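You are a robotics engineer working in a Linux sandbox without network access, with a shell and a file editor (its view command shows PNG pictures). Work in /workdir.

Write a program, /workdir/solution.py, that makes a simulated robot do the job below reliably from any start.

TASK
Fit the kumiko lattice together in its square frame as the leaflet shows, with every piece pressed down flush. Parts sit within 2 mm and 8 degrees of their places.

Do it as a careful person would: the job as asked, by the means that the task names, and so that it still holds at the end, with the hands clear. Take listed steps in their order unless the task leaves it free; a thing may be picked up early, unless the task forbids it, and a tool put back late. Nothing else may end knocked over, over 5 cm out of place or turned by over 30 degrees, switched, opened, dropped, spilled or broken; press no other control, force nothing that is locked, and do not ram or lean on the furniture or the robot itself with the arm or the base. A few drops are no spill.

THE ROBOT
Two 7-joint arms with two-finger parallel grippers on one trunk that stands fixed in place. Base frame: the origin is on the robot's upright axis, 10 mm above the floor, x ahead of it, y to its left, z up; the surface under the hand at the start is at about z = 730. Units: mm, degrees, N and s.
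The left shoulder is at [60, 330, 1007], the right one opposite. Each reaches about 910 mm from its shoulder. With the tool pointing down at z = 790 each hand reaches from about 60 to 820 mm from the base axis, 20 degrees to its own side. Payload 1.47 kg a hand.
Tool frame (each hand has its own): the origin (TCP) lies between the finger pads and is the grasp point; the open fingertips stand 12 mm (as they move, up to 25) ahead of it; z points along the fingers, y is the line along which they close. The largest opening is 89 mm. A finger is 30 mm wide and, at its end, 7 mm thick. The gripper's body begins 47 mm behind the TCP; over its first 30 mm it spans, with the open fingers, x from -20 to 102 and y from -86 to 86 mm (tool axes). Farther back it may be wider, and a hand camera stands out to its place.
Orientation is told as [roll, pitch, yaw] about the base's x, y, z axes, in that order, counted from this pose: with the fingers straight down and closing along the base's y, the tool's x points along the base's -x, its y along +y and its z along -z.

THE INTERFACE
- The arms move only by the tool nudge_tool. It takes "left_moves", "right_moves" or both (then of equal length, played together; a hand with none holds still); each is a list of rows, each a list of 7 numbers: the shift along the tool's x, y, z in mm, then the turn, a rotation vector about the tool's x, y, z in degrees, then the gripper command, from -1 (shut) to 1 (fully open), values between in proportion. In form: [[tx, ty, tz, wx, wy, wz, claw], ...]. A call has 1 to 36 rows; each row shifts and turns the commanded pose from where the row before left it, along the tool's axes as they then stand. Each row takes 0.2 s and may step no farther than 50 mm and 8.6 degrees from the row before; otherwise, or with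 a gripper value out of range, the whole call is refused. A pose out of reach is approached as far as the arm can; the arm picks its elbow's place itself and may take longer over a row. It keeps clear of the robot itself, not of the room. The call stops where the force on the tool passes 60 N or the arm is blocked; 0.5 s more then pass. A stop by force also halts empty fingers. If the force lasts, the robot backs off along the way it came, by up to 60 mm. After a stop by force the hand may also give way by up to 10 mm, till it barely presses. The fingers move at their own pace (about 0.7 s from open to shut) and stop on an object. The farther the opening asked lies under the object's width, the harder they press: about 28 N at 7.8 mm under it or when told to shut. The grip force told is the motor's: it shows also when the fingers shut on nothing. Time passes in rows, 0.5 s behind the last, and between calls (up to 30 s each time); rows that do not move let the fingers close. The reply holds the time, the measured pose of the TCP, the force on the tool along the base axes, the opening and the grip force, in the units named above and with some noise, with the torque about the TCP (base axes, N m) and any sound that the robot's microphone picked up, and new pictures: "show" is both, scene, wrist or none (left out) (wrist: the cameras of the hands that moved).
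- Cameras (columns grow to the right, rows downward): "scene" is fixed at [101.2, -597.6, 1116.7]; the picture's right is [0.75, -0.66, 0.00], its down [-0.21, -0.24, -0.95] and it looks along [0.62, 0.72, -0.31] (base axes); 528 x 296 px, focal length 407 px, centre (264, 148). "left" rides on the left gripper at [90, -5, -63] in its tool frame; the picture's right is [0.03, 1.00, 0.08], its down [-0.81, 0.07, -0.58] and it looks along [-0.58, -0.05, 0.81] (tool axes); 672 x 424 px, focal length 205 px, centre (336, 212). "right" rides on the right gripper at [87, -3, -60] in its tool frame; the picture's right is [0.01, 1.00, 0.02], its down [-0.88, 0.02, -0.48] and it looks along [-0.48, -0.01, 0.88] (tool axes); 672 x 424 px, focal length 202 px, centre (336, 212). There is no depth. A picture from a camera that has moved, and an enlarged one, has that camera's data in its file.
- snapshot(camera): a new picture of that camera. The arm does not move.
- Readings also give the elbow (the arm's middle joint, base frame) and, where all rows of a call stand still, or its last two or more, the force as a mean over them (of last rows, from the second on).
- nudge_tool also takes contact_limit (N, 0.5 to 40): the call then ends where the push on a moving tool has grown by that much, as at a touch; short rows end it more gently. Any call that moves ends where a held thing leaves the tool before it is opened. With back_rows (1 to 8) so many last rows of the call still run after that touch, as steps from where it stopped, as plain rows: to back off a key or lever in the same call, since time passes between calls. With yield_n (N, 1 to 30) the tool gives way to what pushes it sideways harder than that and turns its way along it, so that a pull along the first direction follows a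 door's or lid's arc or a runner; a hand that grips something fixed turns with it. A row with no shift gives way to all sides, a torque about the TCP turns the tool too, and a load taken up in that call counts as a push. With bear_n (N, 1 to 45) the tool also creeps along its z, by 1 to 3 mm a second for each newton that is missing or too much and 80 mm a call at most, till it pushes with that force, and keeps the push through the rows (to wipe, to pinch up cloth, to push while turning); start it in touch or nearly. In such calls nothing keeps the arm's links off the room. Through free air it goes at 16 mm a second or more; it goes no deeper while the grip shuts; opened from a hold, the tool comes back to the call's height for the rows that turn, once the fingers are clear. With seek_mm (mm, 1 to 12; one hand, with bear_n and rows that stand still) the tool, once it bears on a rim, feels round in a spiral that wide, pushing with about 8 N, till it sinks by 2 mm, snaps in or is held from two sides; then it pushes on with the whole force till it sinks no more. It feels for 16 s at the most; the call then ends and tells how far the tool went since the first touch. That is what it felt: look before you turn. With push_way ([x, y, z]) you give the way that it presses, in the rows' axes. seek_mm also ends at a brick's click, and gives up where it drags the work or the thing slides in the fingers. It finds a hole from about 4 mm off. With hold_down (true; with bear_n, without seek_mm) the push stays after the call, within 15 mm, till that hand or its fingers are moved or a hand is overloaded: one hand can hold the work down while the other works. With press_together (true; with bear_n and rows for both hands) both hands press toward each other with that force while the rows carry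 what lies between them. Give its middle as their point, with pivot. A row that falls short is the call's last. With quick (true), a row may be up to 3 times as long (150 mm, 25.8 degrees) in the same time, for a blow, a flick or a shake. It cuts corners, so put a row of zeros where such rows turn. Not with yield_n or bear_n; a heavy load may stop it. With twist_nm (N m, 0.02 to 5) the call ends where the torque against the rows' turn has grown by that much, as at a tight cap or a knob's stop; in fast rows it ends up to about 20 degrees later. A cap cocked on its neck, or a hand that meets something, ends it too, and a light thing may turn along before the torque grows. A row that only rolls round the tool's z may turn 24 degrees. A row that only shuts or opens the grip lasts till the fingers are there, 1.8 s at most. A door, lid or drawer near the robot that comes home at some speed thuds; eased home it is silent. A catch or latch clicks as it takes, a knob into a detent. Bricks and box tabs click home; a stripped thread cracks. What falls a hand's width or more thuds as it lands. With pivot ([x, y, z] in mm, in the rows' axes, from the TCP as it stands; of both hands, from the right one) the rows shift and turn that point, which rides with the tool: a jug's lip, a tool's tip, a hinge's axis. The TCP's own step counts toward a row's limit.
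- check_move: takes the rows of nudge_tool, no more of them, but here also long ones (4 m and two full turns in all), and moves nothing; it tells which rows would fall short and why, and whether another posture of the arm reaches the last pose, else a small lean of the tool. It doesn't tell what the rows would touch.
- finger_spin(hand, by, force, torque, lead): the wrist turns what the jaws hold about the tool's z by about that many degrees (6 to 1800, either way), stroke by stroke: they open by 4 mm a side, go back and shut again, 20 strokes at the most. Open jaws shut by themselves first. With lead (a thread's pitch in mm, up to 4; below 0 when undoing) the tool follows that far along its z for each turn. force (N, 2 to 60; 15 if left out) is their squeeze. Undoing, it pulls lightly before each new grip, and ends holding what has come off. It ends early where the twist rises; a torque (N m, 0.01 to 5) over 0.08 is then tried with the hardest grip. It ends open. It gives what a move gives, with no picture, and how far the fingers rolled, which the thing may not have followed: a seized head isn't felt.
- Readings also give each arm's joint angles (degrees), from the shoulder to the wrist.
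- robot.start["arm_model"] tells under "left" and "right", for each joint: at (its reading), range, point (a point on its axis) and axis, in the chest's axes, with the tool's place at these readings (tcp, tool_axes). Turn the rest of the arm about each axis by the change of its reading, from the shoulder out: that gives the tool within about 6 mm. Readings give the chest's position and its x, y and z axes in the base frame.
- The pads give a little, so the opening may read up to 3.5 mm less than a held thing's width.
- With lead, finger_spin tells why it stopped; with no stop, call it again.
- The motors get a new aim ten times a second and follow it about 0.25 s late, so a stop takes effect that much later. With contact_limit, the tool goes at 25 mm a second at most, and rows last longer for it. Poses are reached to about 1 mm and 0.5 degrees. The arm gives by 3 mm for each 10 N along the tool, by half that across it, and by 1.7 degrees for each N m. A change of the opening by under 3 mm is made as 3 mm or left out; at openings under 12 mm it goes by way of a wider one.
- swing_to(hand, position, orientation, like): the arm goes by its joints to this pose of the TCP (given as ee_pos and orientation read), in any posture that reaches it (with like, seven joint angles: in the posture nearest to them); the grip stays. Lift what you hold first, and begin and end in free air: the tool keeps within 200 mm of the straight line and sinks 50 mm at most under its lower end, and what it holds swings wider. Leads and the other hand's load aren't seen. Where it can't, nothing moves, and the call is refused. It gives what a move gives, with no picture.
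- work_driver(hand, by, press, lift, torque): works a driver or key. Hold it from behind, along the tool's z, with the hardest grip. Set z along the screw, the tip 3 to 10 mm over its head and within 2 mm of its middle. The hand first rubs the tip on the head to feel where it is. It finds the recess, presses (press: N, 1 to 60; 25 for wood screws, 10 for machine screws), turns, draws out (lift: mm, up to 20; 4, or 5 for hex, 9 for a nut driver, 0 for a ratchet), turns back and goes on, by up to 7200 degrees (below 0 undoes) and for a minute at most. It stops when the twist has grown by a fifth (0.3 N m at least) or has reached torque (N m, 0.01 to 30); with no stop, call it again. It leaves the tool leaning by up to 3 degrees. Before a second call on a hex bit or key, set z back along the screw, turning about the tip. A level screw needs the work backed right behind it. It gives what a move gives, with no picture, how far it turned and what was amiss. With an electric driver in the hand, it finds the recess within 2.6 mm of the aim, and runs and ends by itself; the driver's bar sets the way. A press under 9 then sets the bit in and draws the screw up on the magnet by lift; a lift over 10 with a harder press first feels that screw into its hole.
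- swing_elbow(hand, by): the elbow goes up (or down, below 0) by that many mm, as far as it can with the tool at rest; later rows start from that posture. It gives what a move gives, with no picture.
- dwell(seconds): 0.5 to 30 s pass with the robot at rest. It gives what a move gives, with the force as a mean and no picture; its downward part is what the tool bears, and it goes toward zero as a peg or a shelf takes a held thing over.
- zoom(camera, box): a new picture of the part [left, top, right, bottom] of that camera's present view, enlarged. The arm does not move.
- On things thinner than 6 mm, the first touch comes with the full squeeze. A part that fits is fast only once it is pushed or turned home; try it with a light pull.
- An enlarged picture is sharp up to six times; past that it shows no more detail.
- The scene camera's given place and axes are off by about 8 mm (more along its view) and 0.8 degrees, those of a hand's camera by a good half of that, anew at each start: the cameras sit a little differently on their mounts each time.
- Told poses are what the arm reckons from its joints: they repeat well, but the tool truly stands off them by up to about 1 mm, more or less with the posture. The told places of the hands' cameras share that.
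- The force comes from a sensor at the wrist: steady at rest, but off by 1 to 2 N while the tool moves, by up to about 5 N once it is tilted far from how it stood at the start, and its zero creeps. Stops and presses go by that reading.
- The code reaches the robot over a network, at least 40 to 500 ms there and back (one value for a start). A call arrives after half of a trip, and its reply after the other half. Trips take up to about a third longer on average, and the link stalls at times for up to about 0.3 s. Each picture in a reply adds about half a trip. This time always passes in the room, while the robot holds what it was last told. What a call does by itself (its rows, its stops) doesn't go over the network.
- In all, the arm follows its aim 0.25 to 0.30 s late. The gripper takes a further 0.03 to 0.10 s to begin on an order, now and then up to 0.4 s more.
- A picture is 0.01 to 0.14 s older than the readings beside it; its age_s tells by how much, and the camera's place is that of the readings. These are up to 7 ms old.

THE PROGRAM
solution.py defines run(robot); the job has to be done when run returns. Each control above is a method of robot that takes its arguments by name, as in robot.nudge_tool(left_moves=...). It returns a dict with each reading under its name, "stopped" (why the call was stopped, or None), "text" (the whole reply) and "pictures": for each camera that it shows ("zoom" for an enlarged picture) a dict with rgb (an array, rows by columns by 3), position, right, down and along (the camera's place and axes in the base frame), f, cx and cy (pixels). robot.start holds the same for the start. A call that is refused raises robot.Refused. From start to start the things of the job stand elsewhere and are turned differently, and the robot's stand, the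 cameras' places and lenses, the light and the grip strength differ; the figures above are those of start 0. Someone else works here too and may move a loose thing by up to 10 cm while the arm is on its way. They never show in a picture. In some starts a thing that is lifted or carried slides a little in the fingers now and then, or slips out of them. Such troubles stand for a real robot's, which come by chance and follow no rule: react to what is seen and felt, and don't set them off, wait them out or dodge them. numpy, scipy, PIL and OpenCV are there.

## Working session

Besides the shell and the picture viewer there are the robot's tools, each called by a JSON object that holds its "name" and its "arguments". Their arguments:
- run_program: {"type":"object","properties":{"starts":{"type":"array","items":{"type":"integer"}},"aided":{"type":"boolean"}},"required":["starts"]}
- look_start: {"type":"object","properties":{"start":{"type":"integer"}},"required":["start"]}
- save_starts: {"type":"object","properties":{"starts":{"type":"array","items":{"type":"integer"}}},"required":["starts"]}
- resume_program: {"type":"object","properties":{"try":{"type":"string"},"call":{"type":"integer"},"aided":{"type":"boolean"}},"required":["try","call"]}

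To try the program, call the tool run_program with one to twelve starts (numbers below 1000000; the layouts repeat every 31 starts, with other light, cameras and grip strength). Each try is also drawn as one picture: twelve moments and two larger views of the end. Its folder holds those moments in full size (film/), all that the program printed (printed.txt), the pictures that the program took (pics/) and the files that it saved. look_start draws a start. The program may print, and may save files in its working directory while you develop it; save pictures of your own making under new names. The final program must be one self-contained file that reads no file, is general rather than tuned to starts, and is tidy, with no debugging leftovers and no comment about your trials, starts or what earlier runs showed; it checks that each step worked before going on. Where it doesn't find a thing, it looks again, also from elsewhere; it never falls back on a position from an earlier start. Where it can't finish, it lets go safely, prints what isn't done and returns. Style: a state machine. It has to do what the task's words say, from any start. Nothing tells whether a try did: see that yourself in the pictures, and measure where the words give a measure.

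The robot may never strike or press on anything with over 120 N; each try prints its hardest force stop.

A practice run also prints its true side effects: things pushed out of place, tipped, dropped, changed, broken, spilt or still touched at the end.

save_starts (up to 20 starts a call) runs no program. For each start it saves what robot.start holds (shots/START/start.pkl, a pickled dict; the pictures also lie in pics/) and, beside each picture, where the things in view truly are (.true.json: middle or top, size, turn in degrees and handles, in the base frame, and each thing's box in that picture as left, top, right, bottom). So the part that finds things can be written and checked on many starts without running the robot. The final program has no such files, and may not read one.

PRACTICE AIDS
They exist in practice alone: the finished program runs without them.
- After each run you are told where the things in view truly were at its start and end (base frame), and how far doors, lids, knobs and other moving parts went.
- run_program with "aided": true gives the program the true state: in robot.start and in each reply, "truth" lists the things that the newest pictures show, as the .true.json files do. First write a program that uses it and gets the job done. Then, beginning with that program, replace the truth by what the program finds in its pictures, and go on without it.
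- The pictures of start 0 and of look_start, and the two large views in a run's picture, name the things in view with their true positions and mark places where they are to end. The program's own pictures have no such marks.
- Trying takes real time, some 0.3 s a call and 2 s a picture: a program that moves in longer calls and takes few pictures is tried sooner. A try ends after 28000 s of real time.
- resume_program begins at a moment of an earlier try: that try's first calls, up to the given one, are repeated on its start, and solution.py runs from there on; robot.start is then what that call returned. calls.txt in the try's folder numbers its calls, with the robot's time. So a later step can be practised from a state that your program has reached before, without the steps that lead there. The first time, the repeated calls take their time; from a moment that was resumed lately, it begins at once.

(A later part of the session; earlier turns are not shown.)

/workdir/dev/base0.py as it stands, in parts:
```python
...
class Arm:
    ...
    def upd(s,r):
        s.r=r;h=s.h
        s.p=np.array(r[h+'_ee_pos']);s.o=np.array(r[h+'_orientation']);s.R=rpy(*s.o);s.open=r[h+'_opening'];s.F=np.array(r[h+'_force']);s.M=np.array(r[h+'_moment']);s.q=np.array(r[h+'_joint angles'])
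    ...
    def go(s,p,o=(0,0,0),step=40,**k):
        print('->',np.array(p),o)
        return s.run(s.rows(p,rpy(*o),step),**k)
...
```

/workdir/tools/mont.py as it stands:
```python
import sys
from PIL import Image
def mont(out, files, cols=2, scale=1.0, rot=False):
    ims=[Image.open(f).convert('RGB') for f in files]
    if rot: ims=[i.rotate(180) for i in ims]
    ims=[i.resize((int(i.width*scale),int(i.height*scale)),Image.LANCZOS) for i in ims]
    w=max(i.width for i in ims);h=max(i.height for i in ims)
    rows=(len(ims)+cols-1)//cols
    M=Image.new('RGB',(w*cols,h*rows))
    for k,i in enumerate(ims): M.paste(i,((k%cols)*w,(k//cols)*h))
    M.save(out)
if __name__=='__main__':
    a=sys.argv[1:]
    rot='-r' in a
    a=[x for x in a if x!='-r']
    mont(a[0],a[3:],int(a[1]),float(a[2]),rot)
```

{"name": "run_program", "arguments": {"starts": [0]}}

```text
start 0: the program ran to its end; ended at 40 s after 37 calls; force stops 0; side effects: none; picture: runs/004_start0/film.png
truly, at the start (base frame, mm): lattice frame middle [692.0, 75.0, 755.0], turned -90.0 degrees; long bar middle [692.0, 227.0, 749.0], turned 0.0 degrees; long bar middle [702.0, 268.0, 749.0], turned 1.0 degrees; long bar middle [676.0, 297.0, 749.0], turned 6.0 degrees; long bar middle [678.0, 347.0, 749.0], turned 0.0 degrees; cross piece middle [724.0, -92.0, 749.0], turned 3.0 degrees; cross piece middle [747.0, -117.0, 749.0], turned 0.0 degrees; cross piece middle [794.0, -249.0, 749.0], turned -179.0 degrees; cross piece middle [741.0, -203.0, 749.0], turned 40.0 degrees; cross piece middle [640.0, -72.0, 749.0], turned 3.0 degrees; cross piece middle [626.0, -115.0, 749.0], turned 1.0 degrees; cross piece middle [642.0, -142.0, 749.0], turned 4.0 degrees;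 cross piece middle [628.0, -197.0, 749.0], turned 169.0 degrees; green diamond middle [546.0, 455.0, 745.0], turned 50.0 degrees; green diamond middle [641.0, 412.0, 749.0], turned -115.0 degrees; green diamond middle [730.0, 405.0, 749.0], turned -17.0 degrees
truly, at the end (base frame, mm): lattice frame middle [692.0, 75.0, 755.0], turned -90.0 degrees; long bar middle [692.0, 227.0, 749.0], turned 0.0 degrees; long bar middle [702.0, 268.0, 749.0], turned 1.0 degrees; long bar middle [676.0, 297.0, 749.0], turned 6.0 degrees; long bar middle [678.0, 347.0, 749.0], turned 0.0 degrees; cross piece middle [724.0, -92.0, 749.0], turned 3.0 degrees; cross piece middle [747.0, -117.0, 749.0], turned 0.0 degrees; cross piece middle [794.0, -249.0, 749.0], turned -179.0 degrees; cross piece middle [741.0, -203.0, 749.0], turned 40.0 degrees; cross piece middle [640.0, -72.0, 749.0], turned 3.0 degrees; cross piece middle [626.0, -115.0, 749.0], turned 1.0 degrees; cross piece middle [642.0, -142.0, 749.0], turned 4.0 degrees; cross piece middle [628.0, -197.0, 749.0], turned 169.0 degrees; green diamond middle [546.0, 455.0, 745.0], turned 50.0 degrees; green diamond middle [641.0, 412.0, 749.0], turned -115.0 degrees; green diamond middle [730.0, 405.0, 749.0], turned -17.0 degrees
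 [29.8, -411.0, 1291.9]
left joints allow a turn about the tool's z of: [40.0, -330.0]
chest position: [0.1, 0.1, 1007.1]
chest axes: [[1.0, 0.0, 0.0], [0.0, 1.0, 0.0], [0.0, 0.0, 1.0]]
-> [680  75 860] (0, 0, 0)
left t 6.8 p [678.9  74.1 859.6] o [ 0.  -0.1  0.1] F [0.  0.  0.3] M [ 0.   -0.01  0.  ] op 88.8 0.0 q [ -10.3   65.5   67.2   63.6  -57.8   82.4 -133.8] None rt 1.1
-> [680  75 800] (0, 0, 0)
left t 8.4 p [680.6  74.7 800.5] o [ 0.1  0.  -0.3] F [ 0.1 -0.2  0.7] M [0.02 0.01 0.01] op 88.8 0.1 q [ -10.8   70.3   65.6   65.7  -61.5   77.6 -132.9] None rt 0.7
-> [680 250 800] (0, 0, 0)
left t 12.7 p [679.  248.7 799.6] o [-0.1  0.2 -0.1] F [0.1 0.3 0. ] M [-0.05  0.01  0.01] op 88.8 0.1 q [ -35.7   65.5   67.8   82.9  -61.5   73.3 -142.1] None rt 1.5
-> [690 230 800] (0, 0, 60)
left t 16.3 p [690.5 230.9 799.7] o [ 0.1 -0.1 60.4] F [-0.3 -0.1  0. ] M [ 0.01 -0.04  0.01] op 88.8 0.1 q [-29.   62.   60.1  79.  -54.5  70.1 -83.7] None rt 1.3
-> [660 412 800] (0, 0, 0)
left t 20.7 p [660.2 411.9 800.1] o [-0.1 -0.3 -0.1] F [ 0.2 -0.1  0. ] M [0.01 0.03 0.01] op 88.8 0.1 q [ -54.7   63.3   68.6   89.3  -61.5   71.  -155.4] None rt 1.8
left t 23.2 p [660.3 411.8 799.8] o [-0.1 -0.3 -0.1] F [ 0.1  0.1 -0.1] M [-0.02  0.02  0.01] op 0.0 19.1 q [ -54.7   63.3   68.5   89.3  -61.4   71.  -155.4] None rt 1.0
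left t 25.2 p [660.3 411.9 799.8] o [-0.1 -0.3 -0.1] F [ 0.  -0.2  0.1] M [0.02 0.   0.01] op 20.1 0.0 q [ -54.7   63.3   68.5   89.3  -61.4   71.  -155.4] None rt 0.8
-> [500 412 950] (0, 0, 0)
left t 28.0 p [500.7 412.1 950.7] o [ 0.1 -0.1  0. ] F [ 0.  -0.2  0.3] M [0.01 0.02 0.01] op 20.1 0.2 q [ -94.4   48.   102.5  119.5  -47.7   79.  -154.3] None rt 1.3
-> [ 660 -120  950] (0, 0, 0)
right t 31.2 p [ 660.3 -120.6  951.6] o [0. 0. 0.] F [ 0.  -0.3  0.3] M [0.05 0.   0.  ] op 88.8 0.2 q [  42.2   39.1  -35.7   71.    22.2   76.6 -172.3] None rt 1.9
-> [ 660 -120  800] (0, 0, 0)
right t 33.5 p [ 659.5 -120.3  798.4] o [0. 0. 0.] F [-0.2 -0.4  0.1] M [ 0.06 -0.02  0.  ] op 88.8 0.0 q [  38.2   46.   -25.8   82.9   22.1   56.2 -173.1] None rt 1.5
-> [ 741 -203  800] (0, 0, -40)
right t 36.3 p [ 740.3 -202.9  799.7] o [  0.1   0.1 -39.9] F [-0.2 -0.5  0.1] M [ 0.07 -0.03  0.  ] op 88.8 0.0 q [  25.8   60.3  -29.4   58.    27.6   67.8 -141.1] None rt 1.3
-> [ 660 -260  800] (0, 0, 0)
right t 39.1 p [ 660.4 -260.1  801. ] o [-0.4 -0.1 -0.2] F [-0.3 -0.9  0.1] M [ 0.13 -0.04  0.  ] op 88.8 0.0 q [  11.1   36.8   -5.2   93.6    3.6   49.7 -175.3] None rt 1.2
```

```bash
cd /workdir && head -32 runs/004_start0/printed.txt; ls runs/004_start0/pics/*.png | tr '\n' ' '; P=runs/004_start0/pics; F=($(ls $P/*.png | tail -n +4)); python3 tools/mont.py -r view/a.png 3 1 ${F[@]:0:12};  python3 tools/mont.py -r view/b.png 3 1 ${F[@]:12:12}
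```

```text
-> [ 450 -350 1000] (0, 0, 0)
right t 1.9 p [ 450.4 -349.8 1000. ] o [0.1 0.  0. ] F [0.3 0.4 0.4] M [-0.05  0.05  0.  ] op 88.8 0.1 q [  45.6  -22.9  -42.4  127.7  -16.1   70.4 -168.9] None rt 1.2
-> [680  75 860] (0, 0, 0)
left t 5.0 p [681.   76.3 860.3] o [ 0.  -0.1  0.1] F [-0.1  0.1  0. ] M [-0.02 -0.01  0.01] op 88.8 0.0 q [ -10.3   65.5   67.2   63.1  -57.8   82.6 -134.2] None rt 1.9
clock: 5.0
left_ee_pos: [681.0, 76.3, 860.3]
left_orientation: [0.0, -0.1, 0.1]
left_force: [-0.1, 0.1, 0.0]
left_moment: [-0.02, -0.01, 0.01]
left_opening: 88.8
left_gripper_force: 0.0
left_joint angles: [-10.3, 65.5, 67.2, 63.1, -57.8, 82.6, -134.2]
left_elbow: [339.0, 332.0, 1109.8]
right_ee_pos: [450.2, -349.7, 999.9]
right_orientation: [0.0, 0.0, 0.0]
right_force: [0.0, -0.5, 0.2]
right_moment: [0.07, 0.01, 0.0]
right_opening: 88.8
right_gripper_force: 0.1
right_joint angles: [45.6, -22.9, -42.3, 127.8, -16.2, 70.3, -168.8]
right_elbow: [29.8, -411.0, 1291.9]
left joints allow a turn about the tool's z of: [40.0, -330.0]
chest position: [0.1, 0.1, 1007.1]
chest axes: [[1.0, 0.0, 0.0], [0.0, 1.0, 0.0], [0.0, 0.0, 1.0]]
-> [680  75 860] (0, 0, 0)
left t 6.8 p [678.9  74.1 859.6] o [ 0.  -0.1  0.1] F [0.  0.  0.3] M [ 0.   -0.01  0.  ] op 88.8 0.0 q [ -10.3   65.5   67.2   63.6  -57.8   82.4 -133.8] None rt 1.1
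-> [680  75 800] (0, 0, 0)
left t 8.4 p [680.6  74.7 800.5] o [ 0.1  0.  -0.3] F [ 0.1 -0.2  0.7] M [0.02 0.01 0.01] op 88.8 0.1 q [ -10.8   70.3   65.6   65.7  -61.5   77.6 -132.9] None rt 0.7
-> [680 250 800] (0, 0, 0)
left t 12.7 p [679.  248.7 799.6] o [-0.1  0.2 -0.1] F [0.1 0.3 0. ] M [-0.05  0.01  0.01] op 88.8 0.1 q [ -35.7   65.5   67.8   82.9  -61.5   73.3 -142.1] None rt 1.5
-> [690 230 800] (0, 0, 60)
left t 16.3 p [690.5 230.9 799.7] o [ 0.1 -0.1 60.4] F [-0.3 -0.1  0. ] M [ 0.01 -0.04  0.01] op 88.8 0.1 q [-29.   62.   60.1  79.  -54.5  70.1 -83.7] None rt 1.3
runs/004_start0/pics/000_left.png runs/004_start0/pics/000_right.png runs/004_start0/pics/000_scene.png runs/004_start0/pics/005_left.png runs/004_start0/pics/007_left.png runs/004_start0/pics/008_zoom.png runs/004_start0/pics/009_zoom.png runs/004_start0/pics/010_zoom.png runs/004_start0/pics/013_left.png runs/004_start0/pics/014_zoom.png runs/004_start0/pics/015_zoom.png runs/004_start0/pics/017_left.png runs/004_start0/pics/018_zoom.png runs/004_start0/pics/019_zoom.png runs/004_start0/pics/022_left.png runs/004_start0/pics/023_zoom.png runs/004_start0/pics/025_left.png runs/004_start0/pics/026_zoom.png runs/004_start0/pics/028_left.png runs/004_start0/pics/029_zoom.png runs/004_start0/pics/035_right.png runs/004_start0/pics/036_zoom.png runs/004_start0/pics/039_right.png runs/004_start0/pics/040_zoom.png runs/004_start0/pics/042_right.png runs/004_start0/pics/043_zoom.png 
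```

View /workdir/view/a.png

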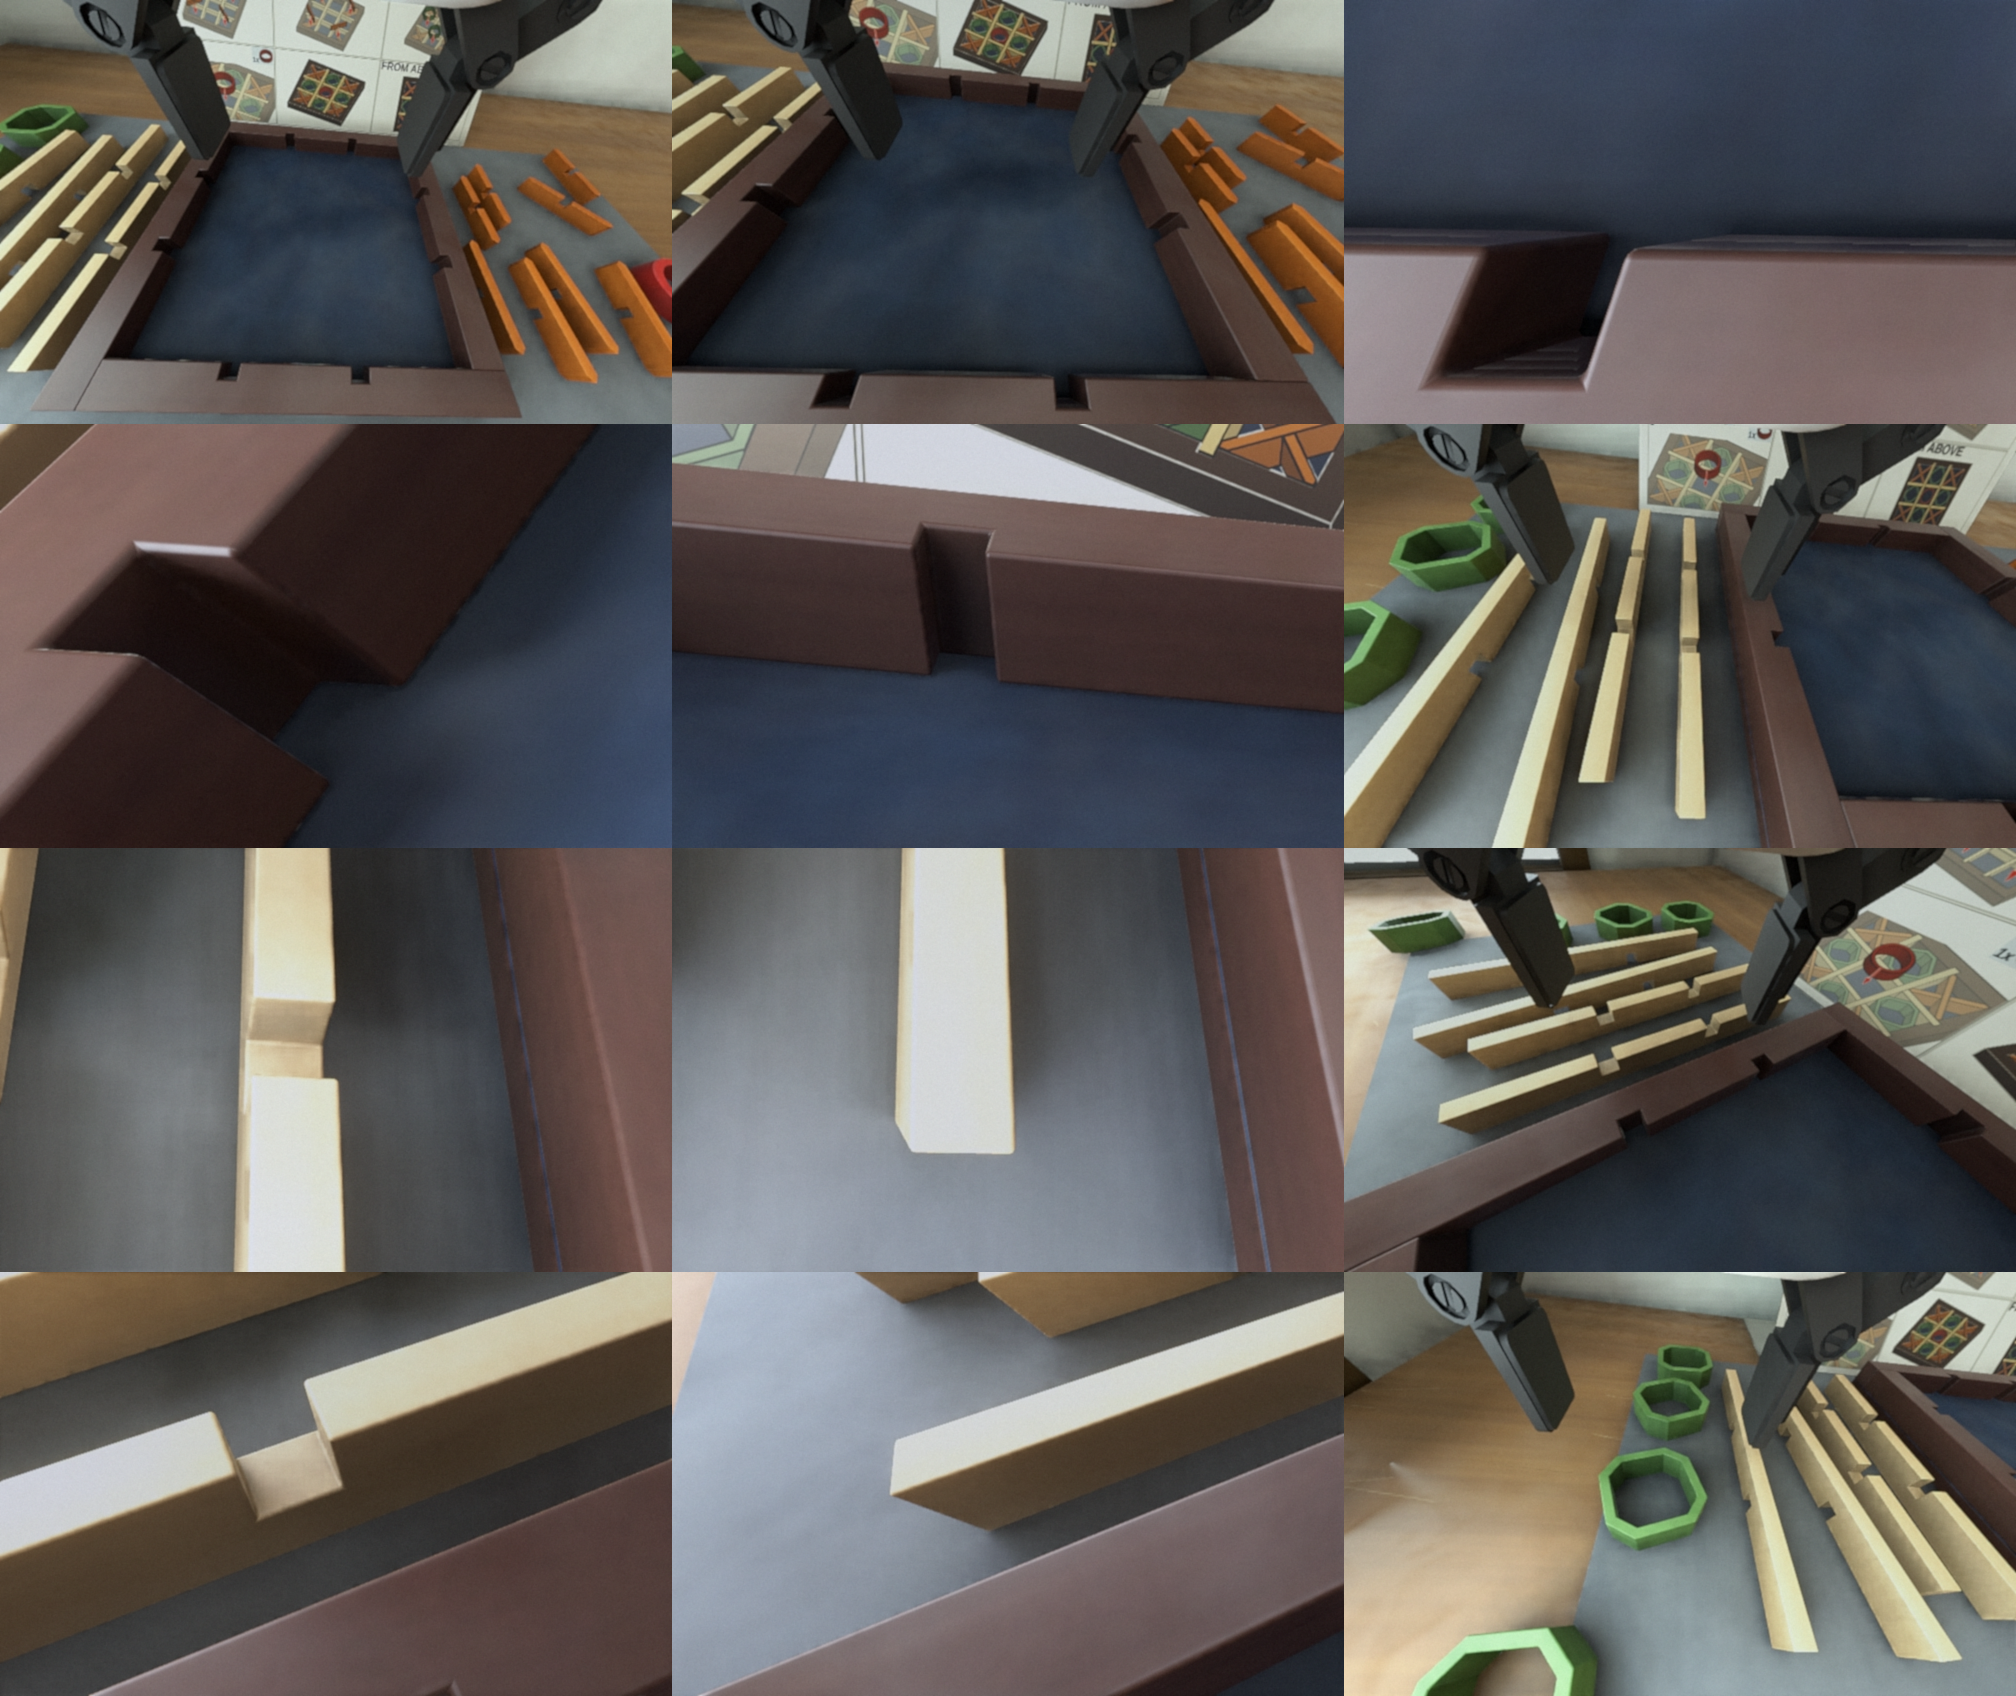

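View /workdir/view/b.png

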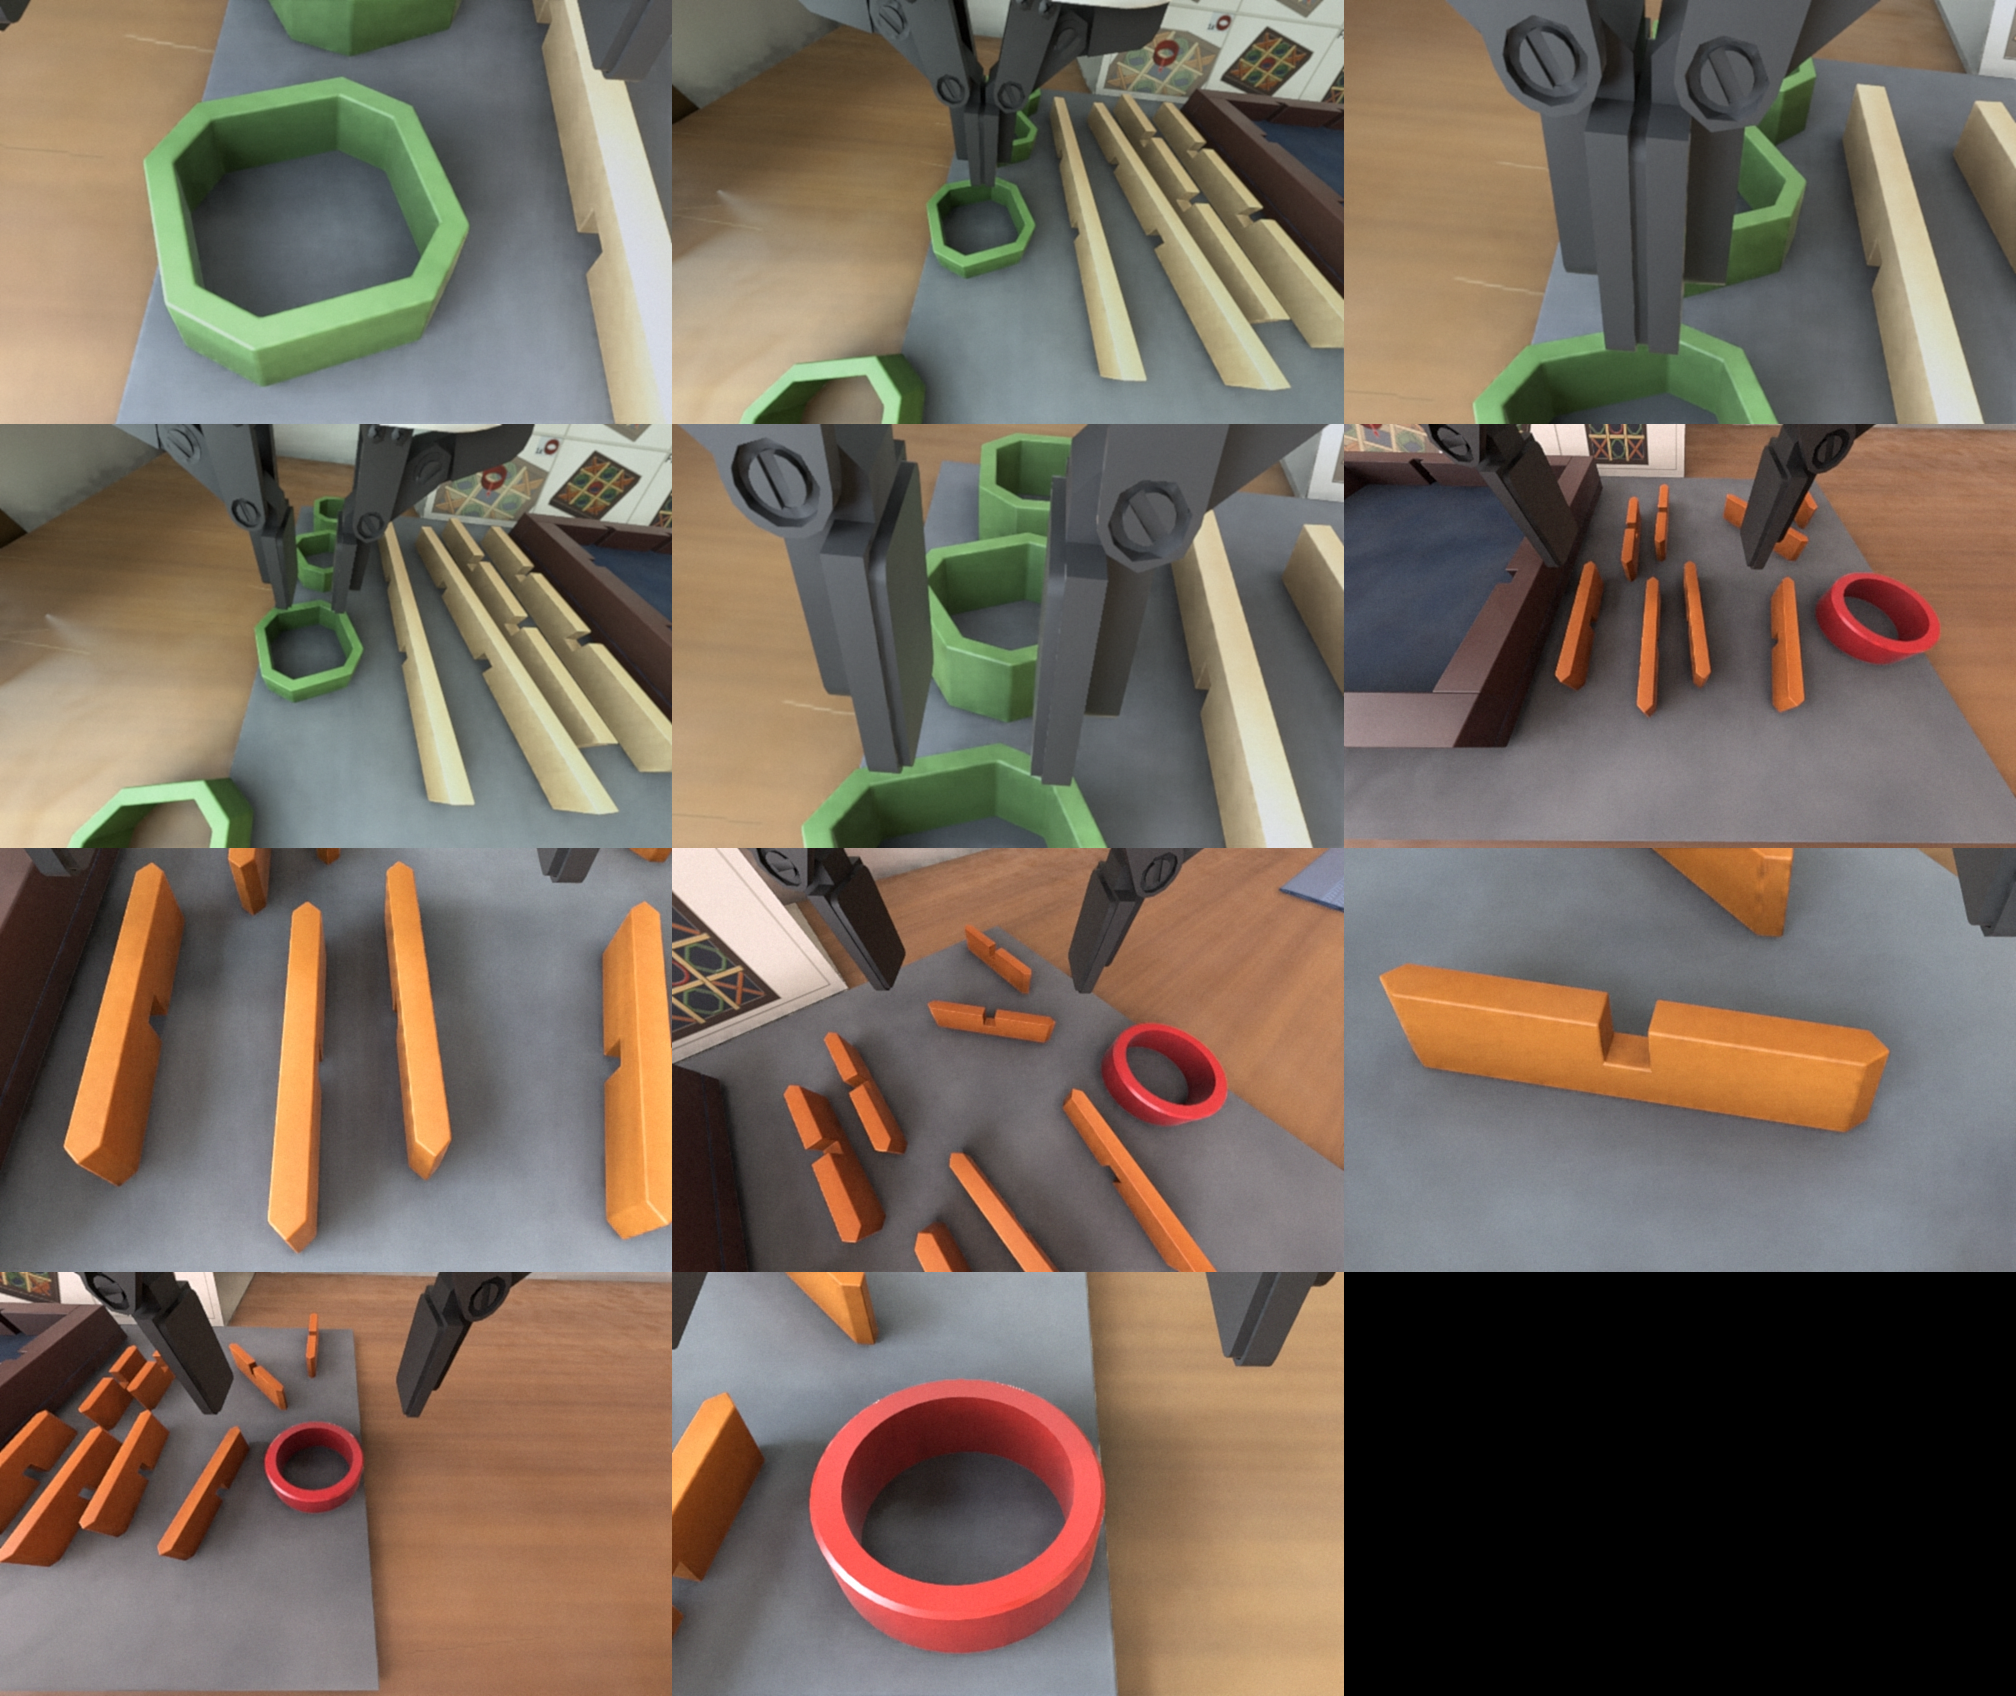

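```bash
cd /workdir && cat dev/base0.py > solution.py; cat >> solution.py <<'EOF'
def run(robot):
    L=Arm(robot,'left');R=Arm(robot,'right')
    def dw(A,n=3):
        for i in range(n):
            r=robot.dwell(seconds=0.5);A.upd(r);print('   dwell',r['clock'],A.p,A.o,A.F)
    R.go([450,-350,1000])
    L.go([680,75,860]);dw(L,4)
    for i in range(2): print('zero');L.run([[0,0,0,0,0,0,1]])
    for d in [0.2,0.2,0.2,0.2,0.2,-0.2,-0.2,-0.2,-0.2,-0.2,0.5,0.5,-0.5,-0.5,1,-1,2,-2]:
        print('dy',d,end=' ');L.run([[0,d,0,0,0,0,1]])
    dw(L,2)
    for d in [0.3,0.3,0.3,-0.3,-0.3,-0.3,1,-1]:
        print('dx',-d,end=' ');L.run([[d,0,0,0,0,0,1]])
    for d in [0.2,0.2,0.2,-0.2,-0.2,-0.2,1,-1]:
        print('dyaw',-d,end=' ');L.run([[0,0,0,0,0,d,1]])
    for d in [5,5,5,5,2,2,2,2,-28]:
        print('dz',-d,end=' ');L.run([[0,0,d,0,0,0,1]])
    for i in range(3):
        L.run([[0,40,0,0,0,0,1]]*4);dw(L,2)
        L.run([[0,-40,0,0,0,0,1]]*4);dw(L,2)
    print(robot.check_move(left_moves=[[-300,0,0,0,0,0,1]]))
    print(robot.check_move(left_moves=[[-30,0,0,0,0,0,1],[0,0,0,0,0,90,1]]))
    print(robot.check_move(left_moves=[[-30,0,0,0,0,0,1]]))
EOF
```

```text
(no output)
```

{"name": "run_program", "arguments": {"starts": [0], "aided": true}}

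```text
start 0: the program ran to its end; ended at 86 s after 74 calls; force stops 0; side effects: none; picture: runs/005_start0/film.png
truly, at the start (base frame, mm): lattice frame middle [692.0, 75.0, 755.0], turned -90.0 degrees; long bar middle [692.0, 227.0, 749.0], turned 0.0 degrees; long bar middle [702.0, 268.0, 749.0], turned 1.0 degrees; long bar middle [676.0, 297.0, 749.0], turned 6.0 degrees; long bar middle [678.0, 347.0, 749.0], turned 0.0 degrees; cross piece middle [724.0, -92.0, 749.0], turned 3.0 degrees; cross piece middle [747.0, -117.0, 749.0], turned 0.0 degrees; cross piece middle [794.0, -249.0, 749.0], turned -179.0 degrees; cross piece middle [741.0, -203.0, 749.0], turned 40.0 degrees; cross piece middle [640.0, -72.0, 749.0], turned 3.0 degrees; cross piece middle [626.0, -115.0, 749.0], turned 1.0 degrees; cross piece middle [642.0, -142.0, 749.0], turned 4.0 degrees; cross piece middle [628.0, -197.0, 749.0], turned 169.0 degrees; green diamond middle [546.0, 455.0, 745.0], turned 50.0 degrees; green diamond middle [641.0, 412.0, 749.0], turned -115.0 degrees; green diamond middle [730.0, 405.0, 749.0], turned -17.0 degrees
truly, at the end (base frame, mm): lattice frame middle [692.0, 75.0, 755.0], turned -90.0 degrees; long bar middle [692.0, 227.0, 749.0], turned 0.0 degrees; long bar middle [702.0, 268.0, 749.0], turned 1.0 degrees; long bar middle [676.0, 297.0, 749.0], turned 6.0 degrees; long bar middle [678.0, 347.0, 749.0], turned 0.0 degrees; cross piece middle [724.0, -92.0, 749.0], turned 3.0 degrees; cross piece middle [747.0, -117.0, 749.0], turned 0.0 degrees; cross piece middle [794.0, -249.0, 749.0], turned -179.0 degrees; cross piece middle [741.0, -203.0, 749.0], turned 40.0 degrees; cross piece middle [640.0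, -72.0, 749.0], turned 3.0 degrees; cross piece middle [626.0, -115.0, 749.0], turned 1.0 degrees; cross piece middle [642.0, -142.0, 749.0], turned 4.0 degrees; cross piece middle [628.0, -197.0, 749.0], turned 169.0 degrees; green diamond middle [546.0, 455.0, 745.0], turned 50.0 degrees; green diamond middle [641.0, 412.0, 749.0], turned -115.0 degrees; green diamond middle [730.0, 405.0, 749.0], turned -17.0 degrees
iamond', 'centre': [730.0, 405.0, 749.0], 'size': [61.0, 61.0, 19.0], 'yaw': -17.0, 'tilt': 0, 'foot_top_z': [739.0, 758.0]}], 'pictures': {}}
{'stopped': None, 'text': 'every row is in reach', 'every row is in reach': '', 'truth': [{'name': 'lattice frame', 'centre': [692.0, 75.0, 755.0], 'size': [246.0, 246.0, 31.0], 'yaw': -90.0, 'tilt': 0, 'foot_top_z': [739.0, 770.0]}, {'name': 'long bar', 'centre': [692.0, 227.0, 749.0], 'size': [219.0, 10.0, 19.0], 'yaw': 0.0, 'tilt': 0, 'foot_top_z': [739.0, 758.0]}, {'name': 'long bar', 'centre': [702.0, 268.0, 749.0], 'size': [219.0, 10.0, 19.0], 'yaw': 1.0, 'tilt': 0, 'foot_top_z': [739.0, 758.0]}, {'name': 'long bar', 'centre': [676.0, 297.0, 749.0], 'size': [219.0, 10.0, 19.0], 'yaw': 6.0, 'tilt': 180, 'foot_top_z': [739.0, 758.0]}, {'name': 'long bar', 'centre': [678.0, 347.0, 749.0], 'size': [219.0, 10.0, 19.0], 'yaw': 0.0, 'tilt': 180, 'foot_top_z': [739.0, 758.0]}, {'name': 'cross piece', 'centre': [724.0, -92.0, 749.0], 'size': [86.0, 7.0, 19.0], 'yaw': 3.0, 'tilt': 0, 'foot_top_z': [739.0, 758.0]}, {'name': 'cross piece', 'centre': [747.0, -117.0, 749.0], 'size': [86.0, 7.0, 19.0], 'yaw': 0.0, 'tilt': 0, 'foot_top_z': [739.0, 758.0]}, {'name': 'cross piece', 'centre': [794.0, -249.0, 749.0], 'size': [86.0, 7.0, 19.0], 'yaw': -179.0, 'tilt': 0, 'foot_top_z': [739.0, 758.0]}, {'name': 'cross piece', 'centre':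 [741.0, -203.0, 749.0], 'size': [86.0, 7.0, 19.0], 'yaw': 40.0, 'tilt': 0, 'foot_top_z': [739.0, 758.0]}, {'name': 'cross piece', 'centre': [640.0, -72.0, 749.0], 'size': [86.0, 7.0, 19.0], 'yaw': 3.0, 'tilt': 180, 'foot_top_z': [739.0, 758.0]}, {'name': 'cross piece', 'centre': [626.0, -115.0, 749.0], 'size': [86.0, 7.0, 19.0], 'yaw': 1.0, 'tilt': 180, 'foot_top_z': [739.0, 758.0]}, {'name': 'cross piece', 'centre': [642.0, -142.0, 749.0], 'size': [86.0, 7.0, 19.0], 'yaw': 4.0, 'tilt': 180, 'foot_top_z': [739.0, 758.0]}, {'name': 'cross piece', 'centre': [628.0, -197.0, 749.0], 'size': [86.0, 7.0, 19.0], 'yaw': 169.0, 'tilt': 180, 'foot_top_z': [739.0, 758.0]}, {'name': 'green diamond', 'centre': [546.0, 455.0, 745.0], 'size': [61.0, 61.0, 19.0], 'yaw': 50.0, 'tilt': 11, 'foot_top_z': [728.0, 762.0]}, {'name': 'green diamond', 'centre': [641.0, 412.0, 749.0], 'size': [61.0, 61.0, 19.0], 'yaw': -115.0, 'tilt': 0, 'foot_top_z': [739.0, 758.0]}, {'name': 'green diamond', 'centre': [730.0, 405.0, 749.0], 'size': [61.0, 61.0, 19.0], 'yaw': -17.0, 'tilt': 0, 'foot_top_z': [739.0, 758.0]}], 'pictures': {}}
```

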